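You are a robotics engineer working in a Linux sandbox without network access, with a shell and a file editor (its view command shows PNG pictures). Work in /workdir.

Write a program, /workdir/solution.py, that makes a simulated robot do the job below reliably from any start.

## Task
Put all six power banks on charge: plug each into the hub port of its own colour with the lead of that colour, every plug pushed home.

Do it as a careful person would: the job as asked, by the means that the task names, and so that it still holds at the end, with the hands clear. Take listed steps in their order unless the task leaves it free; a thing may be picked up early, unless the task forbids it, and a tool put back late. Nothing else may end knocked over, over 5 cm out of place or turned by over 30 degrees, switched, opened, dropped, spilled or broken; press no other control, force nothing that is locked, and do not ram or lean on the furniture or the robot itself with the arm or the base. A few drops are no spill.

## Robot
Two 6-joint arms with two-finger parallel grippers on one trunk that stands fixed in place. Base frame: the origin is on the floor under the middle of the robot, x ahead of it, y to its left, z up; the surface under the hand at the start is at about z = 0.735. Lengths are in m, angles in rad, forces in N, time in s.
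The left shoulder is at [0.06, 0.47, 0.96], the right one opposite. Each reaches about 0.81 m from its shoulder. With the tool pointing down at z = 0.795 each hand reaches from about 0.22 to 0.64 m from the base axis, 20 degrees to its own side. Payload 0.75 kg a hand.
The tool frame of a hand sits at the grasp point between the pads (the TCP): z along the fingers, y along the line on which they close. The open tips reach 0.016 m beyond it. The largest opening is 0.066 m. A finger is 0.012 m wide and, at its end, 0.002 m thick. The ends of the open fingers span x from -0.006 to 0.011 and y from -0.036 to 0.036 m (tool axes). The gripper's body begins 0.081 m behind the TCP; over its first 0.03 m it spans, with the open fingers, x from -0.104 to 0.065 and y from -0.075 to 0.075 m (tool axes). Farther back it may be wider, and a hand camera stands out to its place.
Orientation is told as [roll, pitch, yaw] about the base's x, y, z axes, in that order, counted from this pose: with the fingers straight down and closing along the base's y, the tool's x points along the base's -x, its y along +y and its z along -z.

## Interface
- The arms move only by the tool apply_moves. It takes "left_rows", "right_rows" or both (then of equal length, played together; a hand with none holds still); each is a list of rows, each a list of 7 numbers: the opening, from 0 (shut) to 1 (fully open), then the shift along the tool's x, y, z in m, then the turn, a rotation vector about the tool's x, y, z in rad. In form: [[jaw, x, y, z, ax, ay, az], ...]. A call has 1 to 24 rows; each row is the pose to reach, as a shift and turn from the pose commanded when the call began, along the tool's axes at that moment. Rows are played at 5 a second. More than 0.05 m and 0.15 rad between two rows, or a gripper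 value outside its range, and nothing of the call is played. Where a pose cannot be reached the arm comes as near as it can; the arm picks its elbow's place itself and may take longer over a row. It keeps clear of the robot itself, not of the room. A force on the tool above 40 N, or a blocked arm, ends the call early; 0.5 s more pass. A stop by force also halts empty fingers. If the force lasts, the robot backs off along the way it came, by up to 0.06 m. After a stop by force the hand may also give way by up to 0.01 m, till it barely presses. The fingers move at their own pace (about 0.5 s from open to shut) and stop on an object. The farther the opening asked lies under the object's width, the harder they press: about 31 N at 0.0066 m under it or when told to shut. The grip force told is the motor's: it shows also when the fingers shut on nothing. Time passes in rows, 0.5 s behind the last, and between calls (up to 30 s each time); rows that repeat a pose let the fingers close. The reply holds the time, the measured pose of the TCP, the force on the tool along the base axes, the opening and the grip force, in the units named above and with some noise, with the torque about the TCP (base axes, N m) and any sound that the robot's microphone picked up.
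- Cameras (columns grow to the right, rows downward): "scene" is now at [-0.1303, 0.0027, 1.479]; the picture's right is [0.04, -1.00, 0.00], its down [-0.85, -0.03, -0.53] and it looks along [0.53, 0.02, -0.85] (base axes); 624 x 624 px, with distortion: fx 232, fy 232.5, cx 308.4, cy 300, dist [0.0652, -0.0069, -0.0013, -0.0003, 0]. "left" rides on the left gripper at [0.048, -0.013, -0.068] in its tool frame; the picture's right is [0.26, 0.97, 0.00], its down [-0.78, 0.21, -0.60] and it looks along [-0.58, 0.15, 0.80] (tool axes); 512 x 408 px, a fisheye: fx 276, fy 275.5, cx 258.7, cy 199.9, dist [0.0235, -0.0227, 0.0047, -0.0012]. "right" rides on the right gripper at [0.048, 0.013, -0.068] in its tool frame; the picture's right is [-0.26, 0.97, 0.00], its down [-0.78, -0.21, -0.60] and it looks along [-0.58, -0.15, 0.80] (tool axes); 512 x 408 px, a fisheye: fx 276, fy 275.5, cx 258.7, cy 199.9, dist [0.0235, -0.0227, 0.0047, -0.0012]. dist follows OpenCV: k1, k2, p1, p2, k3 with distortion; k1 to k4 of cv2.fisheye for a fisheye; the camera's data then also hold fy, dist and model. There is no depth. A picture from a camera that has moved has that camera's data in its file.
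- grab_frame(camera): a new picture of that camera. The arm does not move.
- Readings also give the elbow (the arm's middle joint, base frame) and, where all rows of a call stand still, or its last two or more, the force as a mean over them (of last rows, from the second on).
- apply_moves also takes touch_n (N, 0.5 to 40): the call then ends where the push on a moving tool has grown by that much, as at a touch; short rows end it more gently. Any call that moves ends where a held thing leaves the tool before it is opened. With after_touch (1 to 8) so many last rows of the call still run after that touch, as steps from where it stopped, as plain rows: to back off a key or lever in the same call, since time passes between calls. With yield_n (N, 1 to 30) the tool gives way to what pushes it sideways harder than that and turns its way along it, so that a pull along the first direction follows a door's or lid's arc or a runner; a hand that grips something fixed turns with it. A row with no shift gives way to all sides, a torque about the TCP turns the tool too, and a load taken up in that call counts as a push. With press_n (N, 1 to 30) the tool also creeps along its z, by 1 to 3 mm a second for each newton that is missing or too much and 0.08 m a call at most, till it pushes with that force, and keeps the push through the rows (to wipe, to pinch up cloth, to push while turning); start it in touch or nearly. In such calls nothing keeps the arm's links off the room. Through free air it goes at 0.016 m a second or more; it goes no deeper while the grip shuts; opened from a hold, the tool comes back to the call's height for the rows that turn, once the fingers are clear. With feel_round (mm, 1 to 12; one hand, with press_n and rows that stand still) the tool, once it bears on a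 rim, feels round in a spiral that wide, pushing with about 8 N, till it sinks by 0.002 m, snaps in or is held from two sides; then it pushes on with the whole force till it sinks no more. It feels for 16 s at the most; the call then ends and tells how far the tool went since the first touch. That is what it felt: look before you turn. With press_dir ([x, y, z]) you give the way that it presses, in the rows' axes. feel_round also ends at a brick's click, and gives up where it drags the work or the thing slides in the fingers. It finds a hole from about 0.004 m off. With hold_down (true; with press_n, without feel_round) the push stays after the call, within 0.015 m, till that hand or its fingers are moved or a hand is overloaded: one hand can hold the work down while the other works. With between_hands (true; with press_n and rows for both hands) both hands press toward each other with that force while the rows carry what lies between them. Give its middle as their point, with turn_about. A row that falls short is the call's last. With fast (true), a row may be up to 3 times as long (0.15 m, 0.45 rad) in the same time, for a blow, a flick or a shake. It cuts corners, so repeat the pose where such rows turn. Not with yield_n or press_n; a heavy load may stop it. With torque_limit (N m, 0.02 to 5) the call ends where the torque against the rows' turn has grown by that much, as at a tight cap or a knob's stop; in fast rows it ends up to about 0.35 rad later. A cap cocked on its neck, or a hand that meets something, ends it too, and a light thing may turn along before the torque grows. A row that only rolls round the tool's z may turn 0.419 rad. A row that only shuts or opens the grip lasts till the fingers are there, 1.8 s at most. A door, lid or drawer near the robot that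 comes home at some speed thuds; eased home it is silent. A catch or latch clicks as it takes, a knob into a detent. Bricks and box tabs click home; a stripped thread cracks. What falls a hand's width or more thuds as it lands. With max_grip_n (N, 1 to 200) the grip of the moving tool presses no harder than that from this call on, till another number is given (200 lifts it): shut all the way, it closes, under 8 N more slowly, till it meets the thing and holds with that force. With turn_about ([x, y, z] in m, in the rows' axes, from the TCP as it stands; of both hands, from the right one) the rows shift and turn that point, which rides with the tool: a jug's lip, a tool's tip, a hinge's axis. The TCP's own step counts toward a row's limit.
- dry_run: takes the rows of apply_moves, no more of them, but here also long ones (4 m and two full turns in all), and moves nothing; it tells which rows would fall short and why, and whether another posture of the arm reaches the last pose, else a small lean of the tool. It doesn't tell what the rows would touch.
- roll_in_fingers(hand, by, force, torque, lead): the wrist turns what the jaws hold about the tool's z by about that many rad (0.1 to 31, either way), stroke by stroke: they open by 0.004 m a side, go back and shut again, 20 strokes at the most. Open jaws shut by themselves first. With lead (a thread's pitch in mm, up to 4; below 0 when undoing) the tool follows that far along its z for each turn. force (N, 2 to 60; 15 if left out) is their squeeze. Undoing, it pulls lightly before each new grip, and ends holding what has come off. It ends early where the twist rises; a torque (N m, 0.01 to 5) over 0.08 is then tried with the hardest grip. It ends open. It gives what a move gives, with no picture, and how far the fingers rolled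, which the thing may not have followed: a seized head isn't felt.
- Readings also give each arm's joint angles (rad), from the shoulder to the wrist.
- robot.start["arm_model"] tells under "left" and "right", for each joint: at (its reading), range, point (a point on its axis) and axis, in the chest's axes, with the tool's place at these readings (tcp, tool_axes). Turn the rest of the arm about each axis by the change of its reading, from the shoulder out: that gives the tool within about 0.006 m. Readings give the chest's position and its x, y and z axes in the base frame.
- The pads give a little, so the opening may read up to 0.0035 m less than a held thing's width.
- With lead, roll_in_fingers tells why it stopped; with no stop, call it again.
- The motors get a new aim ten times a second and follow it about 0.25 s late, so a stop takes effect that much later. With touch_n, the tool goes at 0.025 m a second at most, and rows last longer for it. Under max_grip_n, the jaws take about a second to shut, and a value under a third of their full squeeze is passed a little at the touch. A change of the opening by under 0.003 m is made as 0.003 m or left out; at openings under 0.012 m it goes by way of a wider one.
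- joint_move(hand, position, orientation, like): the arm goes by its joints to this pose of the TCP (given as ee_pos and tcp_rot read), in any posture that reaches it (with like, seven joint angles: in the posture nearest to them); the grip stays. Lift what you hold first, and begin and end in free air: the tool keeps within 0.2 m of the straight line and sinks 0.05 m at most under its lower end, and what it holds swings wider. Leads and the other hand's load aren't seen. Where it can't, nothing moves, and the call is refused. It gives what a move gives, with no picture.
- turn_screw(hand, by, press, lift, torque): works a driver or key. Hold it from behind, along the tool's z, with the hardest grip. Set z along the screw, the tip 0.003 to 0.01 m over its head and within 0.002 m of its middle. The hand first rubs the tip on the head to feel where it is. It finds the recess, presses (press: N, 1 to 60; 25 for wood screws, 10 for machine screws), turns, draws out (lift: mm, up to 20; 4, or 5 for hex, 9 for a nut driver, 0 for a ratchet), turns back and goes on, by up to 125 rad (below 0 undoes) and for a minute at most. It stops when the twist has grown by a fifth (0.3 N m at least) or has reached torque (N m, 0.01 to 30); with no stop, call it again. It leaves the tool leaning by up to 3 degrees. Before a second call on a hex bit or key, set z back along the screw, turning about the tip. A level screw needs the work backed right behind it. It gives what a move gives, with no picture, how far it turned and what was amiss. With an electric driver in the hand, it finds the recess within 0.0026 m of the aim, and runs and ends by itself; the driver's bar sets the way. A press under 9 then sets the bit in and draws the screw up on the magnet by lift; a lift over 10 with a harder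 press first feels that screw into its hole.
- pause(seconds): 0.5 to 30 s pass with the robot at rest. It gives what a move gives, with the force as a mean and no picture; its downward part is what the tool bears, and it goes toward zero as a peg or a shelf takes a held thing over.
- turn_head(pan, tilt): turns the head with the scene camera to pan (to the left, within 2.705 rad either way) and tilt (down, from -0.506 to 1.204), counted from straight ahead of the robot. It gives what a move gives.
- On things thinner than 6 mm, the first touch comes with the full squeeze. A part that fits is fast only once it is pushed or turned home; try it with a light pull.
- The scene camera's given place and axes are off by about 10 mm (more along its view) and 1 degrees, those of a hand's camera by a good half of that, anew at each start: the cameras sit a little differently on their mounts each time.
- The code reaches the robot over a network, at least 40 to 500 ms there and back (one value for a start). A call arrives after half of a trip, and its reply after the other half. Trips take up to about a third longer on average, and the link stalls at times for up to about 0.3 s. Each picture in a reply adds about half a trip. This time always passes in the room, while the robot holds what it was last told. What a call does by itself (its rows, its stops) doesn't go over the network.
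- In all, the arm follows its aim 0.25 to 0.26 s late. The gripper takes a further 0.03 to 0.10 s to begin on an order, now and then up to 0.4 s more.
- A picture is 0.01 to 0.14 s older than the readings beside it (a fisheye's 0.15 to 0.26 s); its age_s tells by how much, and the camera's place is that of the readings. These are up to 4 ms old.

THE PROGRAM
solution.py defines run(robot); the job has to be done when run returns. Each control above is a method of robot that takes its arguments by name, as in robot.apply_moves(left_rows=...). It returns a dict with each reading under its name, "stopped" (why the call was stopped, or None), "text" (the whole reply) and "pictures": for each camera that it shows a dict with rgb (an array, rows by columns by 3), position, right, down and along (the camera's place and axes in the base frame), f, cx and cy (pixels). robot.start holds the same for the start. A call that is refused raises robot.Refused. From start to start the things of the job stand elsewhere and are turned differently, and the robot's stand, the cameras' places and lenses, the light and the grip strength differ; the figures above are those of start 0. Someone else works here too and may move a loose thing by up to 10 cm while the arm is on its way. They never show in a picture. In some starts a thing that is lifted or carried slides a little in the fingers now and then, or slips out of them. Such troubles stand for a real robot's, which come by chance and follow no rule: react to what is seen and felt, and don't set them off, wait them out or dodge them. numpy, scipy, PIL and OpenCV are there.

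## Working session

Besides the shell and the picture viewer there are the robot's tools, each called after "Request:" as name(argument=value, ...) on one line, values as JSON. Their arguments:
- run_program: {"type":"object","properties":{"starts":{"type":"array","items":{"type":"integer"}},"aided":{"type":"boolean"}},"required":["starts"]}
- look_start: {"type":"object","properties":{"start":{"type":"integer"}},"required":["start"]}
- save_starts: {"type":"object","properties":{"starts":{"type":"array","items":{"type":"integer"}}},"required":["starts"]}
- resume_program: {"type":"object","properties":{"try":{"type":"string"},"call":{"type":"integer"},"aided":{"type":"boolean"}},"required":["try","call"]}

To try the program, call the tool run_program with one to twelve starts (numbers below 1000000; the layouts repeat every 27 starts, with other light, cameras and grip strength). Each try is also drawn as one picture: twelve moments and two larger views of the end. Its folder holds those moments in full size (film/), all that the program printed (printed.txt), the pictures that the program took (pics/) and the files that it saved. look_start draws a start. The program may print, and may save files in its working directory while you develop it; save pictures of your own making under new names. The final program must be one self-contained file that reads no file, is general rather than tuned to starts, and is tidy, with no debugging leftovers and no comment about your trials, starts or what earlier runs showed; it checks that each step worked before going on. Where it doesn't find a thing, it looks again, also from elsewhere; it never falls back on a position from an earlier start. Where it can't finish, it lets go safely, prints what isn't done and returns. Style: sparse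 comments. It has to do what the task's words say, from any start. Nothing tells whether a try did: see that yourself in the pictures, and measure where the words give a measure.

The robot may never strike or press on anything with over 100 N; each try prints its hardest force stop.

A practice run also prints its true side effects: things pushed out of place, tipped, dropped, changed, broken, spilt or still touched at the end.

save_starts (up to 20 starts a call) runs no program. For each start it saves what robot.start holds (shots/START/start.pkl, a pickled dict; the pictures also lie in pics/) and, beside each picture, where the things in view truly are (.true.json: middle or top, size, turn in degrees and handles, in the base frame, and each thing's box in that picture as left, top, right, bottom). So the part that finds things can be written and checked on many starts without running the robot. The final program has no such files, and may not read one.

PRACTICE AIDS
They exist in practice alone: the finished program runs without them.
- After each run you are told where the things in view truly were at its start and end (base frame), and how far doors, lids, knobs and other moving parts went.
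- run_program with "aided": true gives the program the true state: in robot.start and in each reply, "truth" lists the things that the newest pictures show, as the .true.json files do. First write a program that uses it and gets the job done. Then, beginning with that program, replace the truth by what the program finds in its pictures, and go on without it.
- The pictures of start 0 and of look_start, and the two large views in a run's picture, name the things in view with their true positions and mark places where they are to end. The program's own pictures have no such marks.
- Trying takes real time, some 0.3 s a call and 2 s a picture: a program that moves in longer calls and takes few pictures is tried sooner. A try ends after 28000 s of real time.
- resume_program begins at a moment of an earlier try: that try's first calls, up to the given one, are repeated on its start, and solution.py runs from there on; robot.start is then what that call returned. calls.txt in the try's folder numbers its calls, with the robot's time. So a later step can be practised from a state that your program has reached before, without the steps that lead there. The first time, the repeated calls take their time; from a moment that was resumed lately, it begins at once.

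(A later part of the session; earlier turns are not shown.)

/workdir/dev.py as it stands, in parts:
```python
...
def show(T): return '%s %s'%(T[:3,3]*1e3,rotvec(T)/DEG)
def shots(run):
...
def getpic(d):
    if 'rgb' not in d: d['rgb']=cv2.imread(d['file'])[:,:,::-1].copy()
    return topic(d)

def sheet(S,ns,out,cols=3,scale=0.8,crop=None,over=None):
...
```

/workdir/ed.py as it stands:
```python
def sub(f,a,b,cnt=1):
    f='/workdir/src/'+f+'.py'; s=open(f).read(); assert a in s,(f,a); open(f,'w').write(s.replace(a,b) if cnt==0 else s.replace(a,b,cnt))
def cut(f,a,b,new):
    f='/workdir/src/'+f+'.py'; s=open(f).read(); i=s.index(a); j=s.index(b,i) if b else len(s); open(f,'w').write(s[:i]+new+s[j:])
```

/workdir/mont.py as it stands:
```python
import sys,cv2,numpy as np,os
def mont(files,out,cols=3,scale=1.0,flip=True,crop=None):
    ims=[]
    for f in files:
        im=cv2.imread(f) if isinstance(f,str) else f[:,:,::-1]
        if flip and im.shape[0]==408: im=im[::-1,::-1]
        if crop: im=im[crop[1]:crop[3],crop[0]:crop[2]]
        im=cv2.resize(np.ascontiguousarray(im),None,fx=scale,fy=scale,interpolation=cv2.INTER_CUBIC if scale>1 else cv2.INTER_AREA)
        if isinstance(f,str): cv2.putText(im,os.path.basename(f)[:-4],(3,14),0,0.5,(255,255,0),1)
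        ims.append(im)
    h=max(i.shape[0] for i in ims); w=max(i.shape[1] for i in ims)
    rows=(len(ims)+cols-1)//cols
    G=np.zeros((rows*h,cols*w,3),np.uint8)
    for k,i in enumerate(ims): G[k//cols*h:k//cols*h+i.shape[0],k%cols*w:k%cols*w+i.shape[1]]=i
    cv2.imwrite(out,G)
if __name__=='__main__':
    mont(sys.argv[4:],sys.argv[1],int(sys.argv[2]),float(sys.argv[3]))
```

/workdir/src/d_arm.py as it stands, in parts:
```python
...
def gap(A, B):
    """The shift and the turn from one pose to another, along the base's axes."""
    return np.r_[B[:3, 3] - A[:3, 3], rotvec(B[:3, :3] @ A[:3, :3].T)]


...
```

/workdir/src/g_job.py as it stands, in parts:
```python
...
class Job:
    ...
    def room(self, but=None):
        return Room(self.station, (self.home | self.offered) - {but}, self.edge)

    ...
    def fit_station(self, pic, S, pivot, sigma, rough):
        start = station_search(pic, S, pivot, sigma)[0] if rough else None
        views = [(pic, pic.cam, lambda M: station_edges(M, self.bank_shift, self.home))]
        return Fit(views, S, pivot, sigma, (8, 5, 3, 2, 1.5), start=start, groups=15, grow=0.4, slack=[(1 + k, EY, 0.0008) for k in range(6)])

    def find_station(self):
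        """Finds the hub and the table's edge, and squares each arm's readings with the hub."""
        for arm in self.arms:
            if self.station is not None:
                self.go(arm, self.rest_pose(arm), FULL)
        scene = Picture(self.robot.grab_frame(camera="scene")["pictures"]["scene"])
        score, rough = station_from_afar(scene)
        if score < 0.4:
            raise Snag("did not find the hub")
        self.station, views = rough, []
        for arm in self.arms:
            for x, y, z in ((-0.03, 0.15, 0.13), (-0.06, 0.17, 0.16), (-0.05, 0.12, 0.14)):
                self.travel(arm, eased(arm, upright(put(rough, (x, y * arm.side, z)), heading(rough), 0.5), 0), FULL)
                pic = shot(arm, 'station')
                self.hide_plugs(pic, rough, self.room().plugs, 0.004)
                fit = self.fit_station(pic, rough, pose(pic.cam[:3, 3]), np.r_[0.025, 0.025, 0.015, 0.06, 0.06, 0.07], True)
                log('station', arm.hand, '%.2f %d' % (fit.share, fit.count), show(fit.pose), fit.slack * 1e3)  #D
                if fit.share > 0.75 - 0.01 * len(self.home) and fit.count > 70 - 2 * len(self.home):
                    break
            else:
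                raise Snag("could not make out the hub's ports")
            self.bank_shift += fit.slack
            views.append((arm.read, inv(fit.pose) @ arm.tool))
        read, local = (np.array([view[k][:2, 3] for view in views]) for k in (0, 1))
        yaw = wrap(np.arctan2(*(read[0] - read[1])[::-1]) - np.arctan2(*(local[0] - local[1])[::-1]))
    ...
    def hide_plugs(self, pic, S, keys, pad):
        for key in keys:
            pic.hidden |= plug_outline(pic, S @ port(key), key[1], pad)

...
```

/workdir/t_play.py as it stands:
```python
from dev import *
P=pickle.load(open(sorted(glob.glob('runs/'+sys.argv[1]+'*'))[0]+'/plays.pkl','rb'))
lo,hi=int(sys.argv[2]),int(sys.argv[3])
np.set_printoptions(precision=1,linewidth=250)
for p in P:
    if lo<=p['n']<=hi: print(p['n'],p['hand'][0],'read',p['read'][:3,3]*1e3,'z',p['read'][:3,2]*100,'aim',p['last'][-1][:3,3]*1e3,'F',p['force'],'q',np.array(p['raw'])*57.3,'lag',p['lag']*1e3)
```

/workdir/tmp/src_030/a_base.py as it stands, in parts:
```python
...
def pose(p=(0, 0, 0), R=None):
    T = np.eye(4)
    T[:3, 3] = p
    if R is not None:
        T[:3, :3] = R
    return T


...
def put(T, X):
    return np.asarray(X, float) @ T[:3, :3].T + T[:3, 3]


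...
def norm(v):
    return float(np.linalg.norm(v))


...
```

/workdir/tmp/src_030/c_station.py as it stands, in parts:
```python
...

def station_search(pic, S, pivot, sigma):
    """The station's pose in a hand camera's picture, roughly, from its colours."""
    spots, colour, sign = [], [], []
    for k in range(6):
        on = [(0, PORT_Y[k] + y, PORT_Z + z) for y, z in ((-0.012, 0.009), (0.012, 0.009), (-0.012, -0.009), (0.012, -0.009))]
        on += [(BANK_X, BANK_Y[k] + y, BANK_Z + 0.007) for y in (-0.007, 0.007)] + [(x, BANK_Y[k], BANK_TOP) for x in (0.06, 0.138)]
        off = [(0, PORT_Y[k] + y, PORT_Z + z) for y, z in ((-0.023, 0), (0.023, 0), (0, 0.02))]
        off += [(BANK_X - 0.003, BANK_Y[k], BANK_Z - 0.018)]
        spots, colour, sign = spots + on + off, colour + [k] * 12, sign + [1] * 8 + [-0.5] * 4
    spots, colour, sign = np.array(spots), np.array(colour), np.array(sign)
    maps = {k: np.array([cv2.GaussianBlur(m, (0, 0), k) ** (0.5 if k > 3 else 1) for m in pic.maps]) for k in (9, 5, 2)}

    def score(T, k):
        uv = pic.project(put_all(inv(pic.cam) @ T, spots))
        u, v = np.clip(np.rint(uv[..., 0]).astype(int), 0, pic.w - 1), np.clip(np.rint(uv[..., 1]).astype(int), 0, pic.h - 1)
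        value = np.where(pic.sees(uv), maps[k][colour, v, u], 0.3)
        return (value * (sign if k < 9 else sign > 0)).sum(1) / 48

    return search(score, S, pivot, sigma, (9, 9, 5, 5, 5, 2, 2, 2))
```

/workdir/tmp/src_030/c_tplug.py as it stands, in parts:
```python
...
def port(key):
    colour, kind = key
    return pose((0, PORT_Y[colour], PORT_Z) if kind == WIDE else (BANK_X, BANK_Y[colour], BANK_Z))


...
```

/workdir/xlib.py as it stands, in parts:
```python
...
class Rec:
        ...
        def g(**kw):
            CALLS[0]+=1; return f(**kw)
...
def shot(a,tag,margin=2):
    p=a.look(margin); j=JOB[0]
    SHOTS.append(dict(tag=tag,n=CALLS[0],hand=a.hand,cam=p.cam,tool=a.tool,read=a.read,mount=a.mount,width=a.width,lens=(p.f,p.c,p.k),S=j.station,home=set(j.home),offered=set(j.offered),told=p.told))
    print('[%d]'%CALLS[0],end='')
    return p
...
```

```bash
cd /workdir; python3 t_play.py 031_start20 145 162 | cut -c1-130; python3 - <<'E'
import cv2,glob
from dev import *
F=sorted(glob.glob('runs/031_start20/pics/*.png'))
print([f.split('/')[-1] for f in F][-22:])
E
tail -n +140 runs/031_start20/calls.txt | head -24 | cut -c1-200
```

```text
145 l read [279.1 168.7 775.8] z [-29.1  -0.6 -95.7] aim [276.7 170.4 774.3] F [ 1.2 -0.9  4.4] q [ 47.3  30.8   0.  106.5  15.5  
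147 l read [275.7 174.5 765.2] z [-28.7  -1.1 -95.8] aim [272.5 177.1 763.6] F [ 1.  -0.9  4. ] q [ 47.   31.3   0.  108.5  16.   
148 l read [275.8 174.4 767.7] z [-28.4  -1.6 -95.9] aim [275.8 173.3 774.4] F [ 4.5 -5.5 -8. ] q [ 47.   30.8   0.  108.7  16.   
149 l read [277.4 172.7 757.8] z [-28.2  -1.5 -95.9] aim [276.9 171.9 755.4] F [-3.5  3.2  3.2] q [ 47.   32.5   0.  108.   16.2  
150 l read [277.3 173.1 755.7] z [-28.7  -1.2 -95.8] aim [276.9 171.9 753.4] F [-4.1  4.4  3.8] q [ 47.   32.9   0.  108.   16.2  
151 l read [277.7 172.6 754.7] z [-28.4  -1.5 -95.9] aim [276.9 171.9 751.4] F [-4.2  3.4  6.6] q [ 47.   33.    0.  108.   16.3  
152 l read [278.  172.7 754.6] z [-28.4  -1.5 -95.9] aim [276.9 171.9 749.4] F [-6.1  7.6 12.3] q [ 46.9  33.    0.  107.9  16.4  
153 l read [278.6 173.1 753.1] z [-28.4  -1.7 -95.9] aim [276.9 171.9 749.4] F [-5.   6.   8.9] q [ 46.9  33.2   0.  107.9  16.4  
154 l read [278.2 171.8 753.9] z [-28.4  -1.7 -95.9] aim [276.9 171.9 749.4] F [-5.1  6.1 11.2] q [ 47.   33.2   0.  107.8  16.5  
155 l read [278.1 172.3 754.1] z [-28.8  -1.5 -95.8] aim [276.9 171.9 749.4] F [-2.9  3.2  1.5] q [ 46.9  33.2   0.  107.8  16.5  
156 l read [288.4 173.9 783. ] z [-27.7  -1.7 -96.1] aim [291.4 170.8 791.7] F [ 1.2 -2.1 -7.6] q [ 45.9  29.6   0.  106.6  14.9  
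157 l read [289.2 174.  901.8] z [-26.8  -2.1 -96.3] aim [291.4 172.6 909.4] F [-0.1 -1.3 -6. ] q [ 45.9  15.9   0.  101.4  12.5  
158 l read [314.7  58.  903.5] z [  0.    4.9 -99.9] aim [313.3  56.5 902.4] F [-5.7  9.5  0.2] q [58.9 30.9  0.  75.4 -1.5 76.1 5
160 l read [273.3  47.5 778.7] z [-29.   -0.5 -95.7] aim [268.8  49.7 774.2] F [ 0.6 -1.   3.1] q [ 57.3  43.9   0.   79.5  15.5  
162 l read [269.   51.2 766.4] z [-29.1  -0.4 -95.7] aim [263.   52.8 761.8] F [ 1.  -0.9  4.3] q [ 57.4  44.4   0.   81.3  15.9  
['113_left.png', '127_left.png', '129_left.png', '131_left.png', '137_left.png', '138_left.png', '142_right.png', '144_right.png', '158_right.png', '160_right.png', '162_right.png', '169_right.png', '170_right.png', '174_left.png', '176_left.png', '190_left.png', '193_left.png', '204_left.png', '206_left.png', '208_left.png', '214_left.png', '215_left.png']
140 264.2 s grab_frame
141 266.4 s grab_frame
142 269.4 s apply_moves
143 272.5 s apply_moves
144 272.6 s grab_frame
145 280.3 s apply_moves
146 280.5 s grab_frame
147 281.7 s apply_moves
148 282.8 s apply_moves
149 284.2 s apply_moves
150 285.3 s apply_moves
151 286.4 s apply_moves
152 287.5 s apply_moves
153 288.7 s apply_moves
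154 290.0 s apply_moves
155 292.1 s apply_moves
156 293.4 s apply_moves
157 295.2 s apply_moves
158 299.9 s apply_moves
159 300.1 s grab_frame
160 307.6 s apply_moves
161 307.8 s grab_frame
162 308.9 s apply_moves
163 310.0 s apply_moves
```

```bash
cd /workdir; python3 - <<'E'
from dev import *
ims=[cv2.imread('runs/031_start20/pics/%s_left.png'%n)[::-1,::-1,::-1] for n in (174,176,193)]
mont([np.ascontiguousarray(i) for i in ims],'tmp/a.png',3,1,flip=False)
E
cat src/b_hand.py | head -40
```

```text
# ---------------------------------------------------------------- the fingers as their own camera sees them

TIP = 0.016


def finger_corner(width, side, which, z):
    """A point at height z on a long edge of a finger, in the tool's axes."""
    d = TIP - z
    x = -0.0049 - 0.36 * d if which.startswith("front") else 0.0049 + 0.2 * d
    out = 0.0017 + 0.443 * d if which.endswith("out") else 0.1 * d
    return np.array([x, side * (width / 2 + out), z])


def finger_edges(width, M):
    E, dark = Edges(), (-0.33, -0.33, -0.33)
    for side in (1, -1):
        at = lambda which, z: finger_corner(width, side, which, z)
        if side * inv(M)[1, 3] < width / 2 - 0.003:
            E.add(at("front", 0.014), at("front", -0.035), 25, -EX, dark, 1)
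            E.add(at("front", TIP) + 0.0015 * EX, at("back", TIP) - 0.0015 * EX, 8, EZ, dark, 1)
        E.add(at("back out", 0.014), at("back out", -0.022), 20, (1, side, 0), dark, 1)
    return E.array()


def finger_shadow(pic, mount, width, grow, sides=(1, -1)):
    """The pixels that the fingers cover."""
    mask = np.zeros((pic.h, pic.w), np.uint8)
    profile = ((-0.02, -0.026), (0.013, -0.026), (0.02, -0.033), (0.024, -0.042), (0.023, -0.05), (0.016, -0.06), (-0.033, -0.062))
    for side in sides:
        blade = [finger_corner(width, side, w, z) for w in ("front", "back", "back out", "front out") for z in (TIP, -0.03)]
        root = [(x, side * (width / 2 + out), z) for x, z in profile for out in (0.1 * (TIP - z), 0.028)]
        for corners in (np.array(blade), np.array(root)):
            t = np.linspace(0, 1, 21)[:, None, None, None]
            P = put(inv(mount), (corners[:, None] * t + corners[None] * (1 - t)).reshape(-1, 3))
            shown = (P[:, 2] > 0.002) & (np.linalg.norm(P, axis=1) > 0.03)
            outline = cv2.convexHull(np.rint(8 * pic.project(P[shown])).astype(np.int32))
            cv2.fillConvexPoly(mask, outline, 1, shift=3)
    return cv2.dilate(mask, cv2.getStructuringElement(cv2.MORPH_ELLIPSE, (2 * grow + 1,) * 2)) > 0
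```

View /workdir/tmp/a.png

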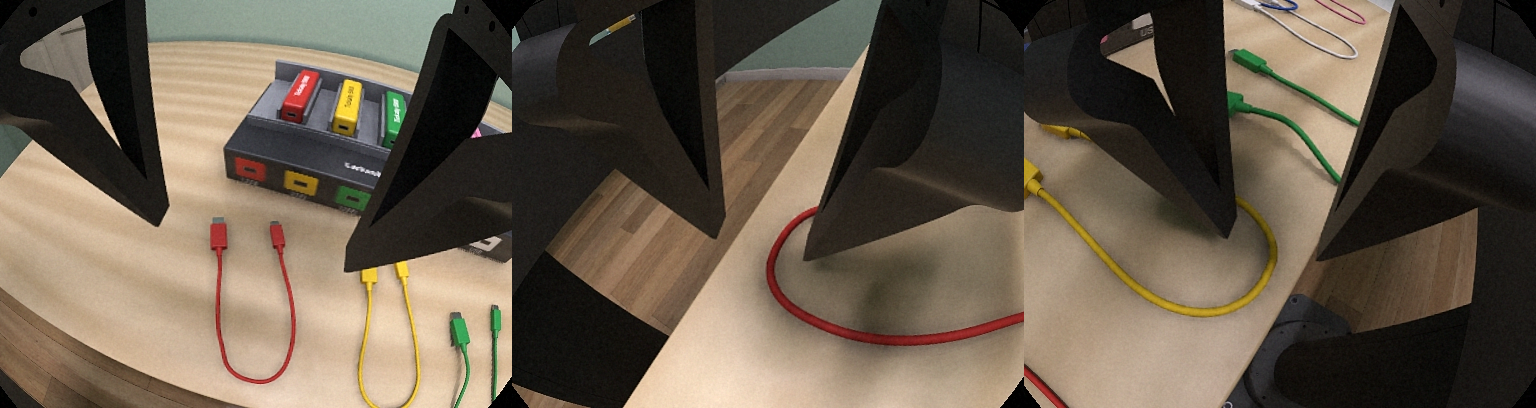

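```bash
cd /workdir; awk '/PLAN wide white/{f=1} f' runs/030_start7/printed.txt | head -32 | cut -c1-210; python3 - <<'E'
from dev import *
S=shots('030_start7'); ns=[n for n in S if 652<=n<=704]; print([(n,S[n]['tag']) for n in ns])
sheet(S,[n for n in ns if n in (654,657,663,667)]+[n for n in ns if n>667][:8],'tmp/a.png',4,0.78)
E
```

```text
PLAN wide white plug cost 0.68 right 0.12 False dock from [ -37.2 -218.6    4. ] [ 0.   0.  27.2]
[642] mid 0.92 79 [ 377.  -274.8  739.7] [ 1.3  1.2 30.6]
[644] near 0.86 71 [ 377.1 -276.6  740.3] [ 0.3  0.3 30.4] 0.7
 down [-1.2 -0.1 -0.6] [1.5 0.  3. ]
[648] open 0.70 58 [-20.2  -0.7  15.3] [   0.5 -173.2   -0.1] width 0.015 30.0
 carried [-5.3 -6.   2.2] 0.015
[651]  entry p 44 0.59 s 45 0.88 hold [-20.5  -0.3  15.1] 5.0 tip [-34.1 -41.7  12.5] [-0.3 -2.  -0.8]
[654]  brace left [90.  70.  86.4] [ 38.3 150.   -8.8] [-0.8 -0.3  2.7] [-1.  -0.5 23.9]
[657]  down  p 52 0.70 SLID(0.61) s 49 0.89 hold [-20.7   0.   13.8] 2.0 tip [-22.3   3.1   3.9] [-0.5 -3.1  0.9]
[659]  al0   p 54 0.70 SLID(0.64) s 26 0.72 hold [-21.2  -0.2  14.9] 1.9 tip [-5.7 -1.8 -1.4] [-0.1 -0.2  0.1]
[661]  al1   p 58 0.76 s 20 0.87 hold [-20.8  -0.3  15.8] 4.3 tip [-1.6  0.4 -1.4] [ 0.1  2.7 -0.4]
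[663]  al2   p 62 0.81 SLID(0.70) s 17 0.81 hold [-21.3  -0.2  14.9] 1.3 tip [-0.6  1.1  1.4] [ 0.  -2.4  0.2]
[665]  al3   p 50 0.68 s 14 0.82 hold [-21.4  -0.1  13.7] -0.9 tip [-0.9  0.1  1.4] [-0.3 -2.7  0.1]
[667]s 17 0.68
could not make out the port; trying again
[681]station left 0.49 31 [413.4 -65.7 716.5] [0.8 2.6 3.1] [-0.   0.1  0.   0.   0.   0. ]
[683]station left 0.93 62 [402.6 -50.1 735. ] [-0.2 -0.2  2.3] [-0.1  0.1  0.   0.   0.   0. ]
[686]station right 0.37 47 [411.2 -48.8 734.5] [-0.3 -0.5  2.3] [ 0.   0.   0.   0.  -0.4 -0.1]
[688]station right 0.53 72 [402.8 -47.1 742.6] [0.9 3.9 2.5] [ 0.   0.   0.   0.   0.4 -0.3]
[690]station right 0.45 73 [415.3 -49.8 730.3] [-1.2 -1.1  2.3] [ 0.   0.   0.  -0.3 -0.2  0.4]
could not make out the hub's ports; trying again
[697]station left 0.93 67 [402.1 -50.1 735.2] [-0.4 -0.2  2.1] [ 0.  -0.1  0.   0.   0.   0. ]
[700]station right 0.33 41 [411.1 -47.3 739.2] [0.9 0.5 2.2] [ 0.   0.   0.   0.  -0.2  0.3]
[702]station right 0.53 72 [399.5 -48.8 744.5] [0.1 4.8 2.6] [0.  0.  0.  0.  0.1 0. ]
[704]station right 0.44 73 [415.7 -50.  729.9] [-1.1 -1.5  2.6] [ 0.   0.   0.  -0.3 -0.2  0.4]
could not make out the hub's ports; trying again
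[711]station left 0.47 33 [412.3 -66.2 716.9] [-0.2  3.8  2.3] [ 0.  -0.2  0.   0.   0.   0. ]
[713]station left 0.90 64 [403.1 -49.7 734.5] [-0.1 -0.2  2.3] [0.  0.1 0.  0.  0.  0. ]
[716]station right 0.38 47 [409.1 -47.9 737.2] [0.1 0.6 2.2] [ 0.   0.   0.   0.  -0.4 -0.1]
[718]station right 0.30 37 [411.3 -40.8 747.8] [5.7 0.5 2.1] [ 0.   0.   0.   0.  -0.  -0.4]
[720]station right 0.45 75 [415.2 -50.  729.9] [-1.2 -1.2  2.4] [ 0.   0.   0.  -0.3 -0.2  0.5]
could not make out the hub's ports; trying again
[(654, 'brace'), (657, 'down'), (659, 'al0'), (661, 'al1'), (663, 'al2'), (665, 'al3'), (667, 'al4'), (681, 'station'), (683, 'station'), (686, 'station'), (688, 'station'), (690, 'station'), (697, 'station'), (700, 'station'), (702, 'station'), (704, 'station')]
```

View /workdir/tmp/a.png

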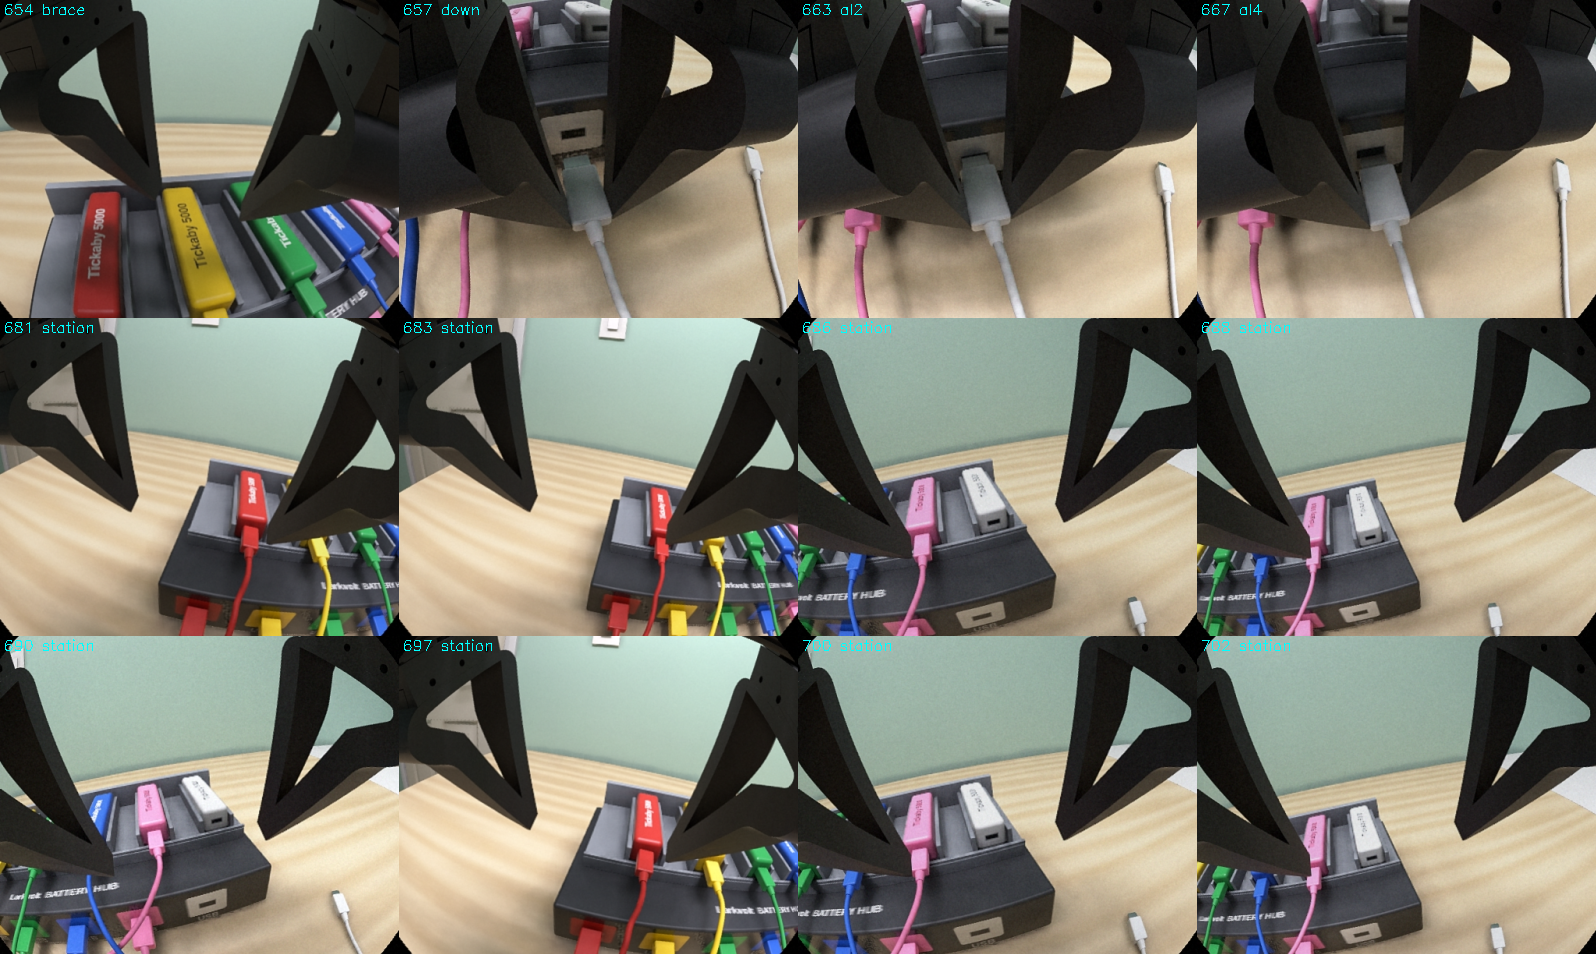

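```bash
cd /workdir; cat src/b_fit.py | sed -n 45,137p
```

```text
    s = np.arange(-reach - 2, reach + 2.01, 0.5)
    q = (uv[:, None] + s[None, :, None] * normal[:, None]).astype(np.float32)
    slope = -2 * gaussian_filter1d(cv2.remap(pic.rgb, q[..., 0], q[..., 1], cv2.INTER_CUBIC), 1.3, axis=1, order=1, mode="nearest")
    f = np.where(tint.any(1)[:, None], (slope * tint[:, None]).sum(-1), np.linalg.norm(slope, axis=-1) / 1.5)
    a, b, c = f[:, 3:-5], f[:, 4:-4], f[:, 5:-3]
    rank = np.where((b >= a) & (b > c), np.maximum(b, 0) ** 0.7 * np.exp(-0.6 * (s[4:-4] / reach) ** 2), 0)
    i, k = np.arange(len(uv)), rank.argmax(1)
    a, b, c = a[i, k], b[i, k], c[i, k]
    found = rank[i, k] > 0
    return s[k + 4] + found * 0.25 * (a - c) / np.minimum(a - 2 * b + c, -1e-6), found * ramp(b, 2.0, 8.0)


class Fit:
    """Moves a model from the pose X, by a twist about `pivot` with the spread `sigma`, till its edges lie on the pictures'.

    views: (picture, camera pose, function giving the visible edges for the model's pose in the camera).
    slack: (part, direction, spread) for parts that may shift by themselves.  Each group of edges may grow a little.
    """

    def __init__(self, views, X, pivot, sigma, reaches, start=None, slack=(), groups=0, grow=0.3):
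        n = 6 + len(slack)
        sigma = np.r_[sigma, [s[2] for s in slack], [grow] * groups]
        x = np.zeros(len(sigma))
        if start is not None:
            x[:6] = untwist(inv(pivot) @ start @ inv(X) @ pivot)
        placed = lambda x: pivot @ twist(x) @ inv(pivot) @ X
        self.share, self.count = 0.0, 0
        self.good, self.used = np.zeros(0, bool), np.zeros((0, 14))
        for reach in reaches:
            J, r, w, used = [], [], [], []
            for pic, cam, edges_of in views:
                M = inv(cam) @ placed(x)
                E = edges_of(M)
                ways = np.array([np.outer(E[:, 13] == part, way) for part, way, _ in slack]).reshape(len(slack), len(E), 3)
                P = put(M, E[:, :3] + np.tensordot(x[6:n], ways, 1))
                seen = pic.sees(pic.project(P), 3)
                if not seen.any():
                    continue
                E, P, ways = E[seen], P[seen], ways[:, seen]
                uv = pic.project(P)
                D = np.stack([(pic.project(P + 1e-5 * e) - uv) / 1e-5 for e in np.eye(3)], -1)
                t = np.einsum("nij,nj->ni", D, E[:, 3:6] @ M[:3, :3].T)
                normal = t[:, ::-1] * (1, -1) / np.linalg.norm(t, axis=1, keepdims=True)
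                g = np.einsum("ni,nij->nj", normal, D)
                side = np.where((g * (E[:, 6:9] @ M[:3, :3].T)).sum(1) < 0, -1.0, 1.0)[:, None]
                normal, g = normal * side, g * side
                grown = E[:, 12:13] == np.arange(1, groups + 1)
                shift, weight = find_edges(pic, uv + normal * (grown @ x[n:])[:, None], normal, E[:, 9:12], reach)
                F = inv(cam) @ pivot
                arm = P - put(F, x[:3])
                J.append(np.hstack([g @ F[:3, :3], np.cross(arm, g) @ F[:3, :3], np.einsum("knj,nj->nk", ways, g @ M[:3, :3]), grown]))
                r.append(shift), w.append(weight), used.append(E)
            if not J:
                break
            J, r, w, self.used = np.vstack(J), np.concatenate(r), np.concatenate(w), np.vstack(used)
            step, scale = np.zeros(len(x)), max(0.3 * reach, 0.4)
            for k in range(8):
                W = w / (1 + ((r - J @ step) / (scale * (1 + 3 * 0.4 ** k))) ** 2) ** 2 / (1.5 * scale) ** 2
                H = J.T @ (W[:, None] * J) + np.diag(sigma ** -2.0)
                step = np.linalg.solve(H, J.T @ (W * r) - x / sigma ** 2)
            x = x + step
            self.left = r - J @ step
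            self.good = (abs(self.left) < 0.8) & (w > 0.3)
            self.count, self.share = int(self.good.sum()), float(self.good.mean())
        self.x, self.pose = x, placed(x)
        self.slack, self.merit = x[6:n], self.count - 0.5 * (len(self.good) - self.count) - 0.5 * norm(x / sigma) ** 2


def twists(x):
    T = np.tile(np.eye(4), (len(x), 1, 1))
    T[:, :3, :3], T[:, :3, 3] = Rotation.from_rotvec(x[:, 3:]).as_matrix(), x[:, :3]
    return T


def search(score, X, pivot, sigma, stages, tries=1200):
    """The pose near X that scores best: a seeded random search that narrows in stages."""
    rng = np.random.default_rng(1)
    x = rng.normal(size=(4 * tries, 6)) * sigma
    x[0] = 0
    for k, stage in enumerate(stages):
        T = pivot @ twists(x) @ (inv(pivot) @ X)
        value = score(T, stage) - 0.002 * ((x / sigma) ** 2).sum(1)
        top = np.argsort(-value)[:tries // 20]
        best = T[top[0]], value[top[0]]
        elite = x[top]
        jitter = (elite[rng.integers(len(top), size=tries)] - elite[rng.integers(len(top), size=tries)]) * rng.uniform(0, 0.7, (tries, 1))
        x = elite[(len(top) * rng.random(tries) ** 2).astype(int)] + jitter + rng.normal(size=(tries, 6)) * sigma * 0.2 * 0.7 ** k
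        x[:len(top)] = elite
    return best


def put_all(T, X):
    return np.einsum("kij,nj->kni", T[:, :3, :3], X, optimize=True) + T[:, None, :3, 3]
```

```bash
cd /workdir; cat > e2.py <<'E'
from ed import *
sub('c_station','''def station_search(pic, S, pivot, sigma):
    """The station's pose in a hand camera's picture, roughly, from its colours."""''','''def station_search(pic, S, pivot, sigma, filled=()):
    """The station's pose in a hand camera's picture, roughly, from its colours and those of the plugs in it."""''')
sub('c_station','''        spots, colour, sign = spots + on + off, colour + [k] * 12, sign + [1] * 8 + [-0.5] * 4
''','''        on += [put(port(key), (x, 0, 0.002)) for key in filled if key[0] == k for x in (-0.006, -0.02)]
        spots, colour, sign = spots + on + off, colour + [k] * len(on + off), sign + [1] * len(on) + [-0.5] * len(off)
''')
sub('g_job','''    def find_station(self):''','''    def sight_station(self, pic, guesses):
        """The best fit of the station in a picture, from any of these rough poses."""
        pivot, sigma, hidden, fits = pose(pic.cam[:3, 3]), np.r_[0.025, 0.025, 0.015, 0.06, 0.06, 0.07], pic.hidden, []
        for S in guesses + [station_search(pic, S, pivot, t * sigma, self.home)[0] for S in guesses for t in (1, 0.4)]:
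            pic.hidden = hidden.copy()
            self.hide_plugs(pic, S, self.room().plugs, 0.003)
            fits += [self.fit_station(pic, S, pivot, 0.5 * sigma, searched) for searched in (False, True)]
        return max(fits, key=lambda fit: fit.merit)

    def find_station(self):''')
sub('g_job','''        self.station, views = rough, []
''','''        guesses, views = [rough] + [self.station] * (self.station is not None), []
        self.station = guesses[-1] if norm(gap(rough, guesses[-1])[:3]) < 0.04 else rough
''')
sub('g_job','''                pic = shot(arm, 'station')
                self.hide_plugs(pic, rough, self.room().plugs, 0.004)
                fit = self.fit_station(pic, rough, pose(pic.cam[:3, 3]), np.r_[0.025, 0.025, 0.015, 0.06, 0.06, 0.07], True)
''','''                fit = self.sight_station(shot(arm, 'station'), guesses)
''')
sub('g_job','''((-0.03, 0.15, 0.13), (-0.06, 0.17, 0.16), (-0.05, 0.12, 0.14))''','''((-0.03, 0.15, 0.13), (-0.06, 0.17, 0.16), (-0.08, 0.12, 0.13))''')
E
python3 e2.py; cat > t_st.py <<'E'
from dev import *
import time
for run in sys.argv[1:]:
    S=shots(run)
    j=Job.__new__(Job); j.bank_shift=np.zeros(6); j.edge=0.25
    for n,d in list(S.items()):
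        if d['tag']!='station' or n>720: continue
        p=getpic(d); j.home=d['home']; j.offered=d['offered']; j.station=d['S']; t0=time.time()
        prev=[e['S'] for m,e in S.items() if m<n and e['tag']!='station'][-1:]
        f=j.sight_station(p,[d['S']]); g=j.sight_station(p,[d['S']]+prev[:1]) if prev else f
        print(run,n,d['hand'],len(j.home),'%.2f %d'%(f.share,f.count),show(f.pose),'| %.2f %d'%(g.share,g.count),'%.1fs'%(time.time()-t0))
E
python3 t_st.py 030_start7 030_start26 030_start4 2>&1 | cut -c1-170
```

```text
030_start7 17 left 0 1.00 216 [400.442 -46.281 735.076] [0.1   0.069 2.024] | 1.00 216 1.0s
030_start7 20 right 0 0.98 147 [397.492 -57.079 730.958] [-1.666  0.789  3.654] | 0.98 147 1.0s
030_start7 681 left 10 1.00 79 [402.461 -49.907 735.302] [-0.285 -0.093  2.272] | 1.00 74 2.8s
030_start7 683 left 10 0.99 74 [402.412 -49.993 734.944] [0.063 0.081 2.39 ] | 0.99 73 3.0s
030_start7 686 right 10 0.99 115 [401.881 -49.556 734.347] [-0.167  0.263  2.411] | 0.99 115 2.9s
030_start7 688 right 10 0.99 138 [401.013 -48.989 734.085] [-0.115  0.189  2.457] | 1.00 137 2.5s
030_start7 690 right 10 0.96 154 [401.364 -49.405 734.887] [-0.042  0.666  2.529] | 0.97 150 2.6s
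030_start7 697 left 10 1.00 80 [402.211 -50.147 734.974] [-0.152 -0.054  2.26 ] | 1.00 76 3.1s
030_start7 700 right 10 1.00 120 [401.971 -49.414 734.907] [-0.066  0.101  2.526] | 1.00 120 2.9s
030_start7 702 right 10 1.00 139 [401.15  -48.887 734.381] [-0.014  0.156  2.479] | 1.00 134 3.1s
030_start7 704 right 10 0.98 155 [401.369 -49.255 735.053] [-0.009  0.668  2.541] | 0.98 155 3.1s
030_start7 711 left 10 0.98 80 [402.145 -49.917 735.235] [-0.313 -0.053  2.185] | 1.00 78 3.0s
030_start7 713 left 10 1.00 79 [403.097 -49.787 734.629] [-0.048 -0.07   2.364] | 1.00 74 3.0s
030_start7 716 right 10 1.00 120 [401.422 -49.387 734.958] [0.065 0.197 2.526] | 1.00 120 2.7s
030_start7 718 right 10 0.99 140 [401.444 -48.969 734.175] [-0.11   0.042  2.499] | 0.99 136 2.6s
030_start7 720 right 10 0.97 154 [401.352 -49.399 734.79 ] [-0.078  0.531  2.479] | 0.96 152 2.8s
030_start26 17 left 0 1.00 267 [447.046  17.72  733.858] [  1.002  -1.271 -12.164] | 1.00 267 1.0s
030_start26 20 right 0 0.98 296 [455.044  10.059 731.968] [ -2.299  -1.044 -11.505] | 0.98 296 1.0s
030_start4 17 left 0 1.00 187 [360.199   3.943 737.199] [-0.314 -0.227 -2.713] | 1.00 187 1.0s
030_start4 20 right 0 0.99 242 [360.508   6.157 737.203] [ 1.037  0.391 -5.093] | 0.99 242 1.0s
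```

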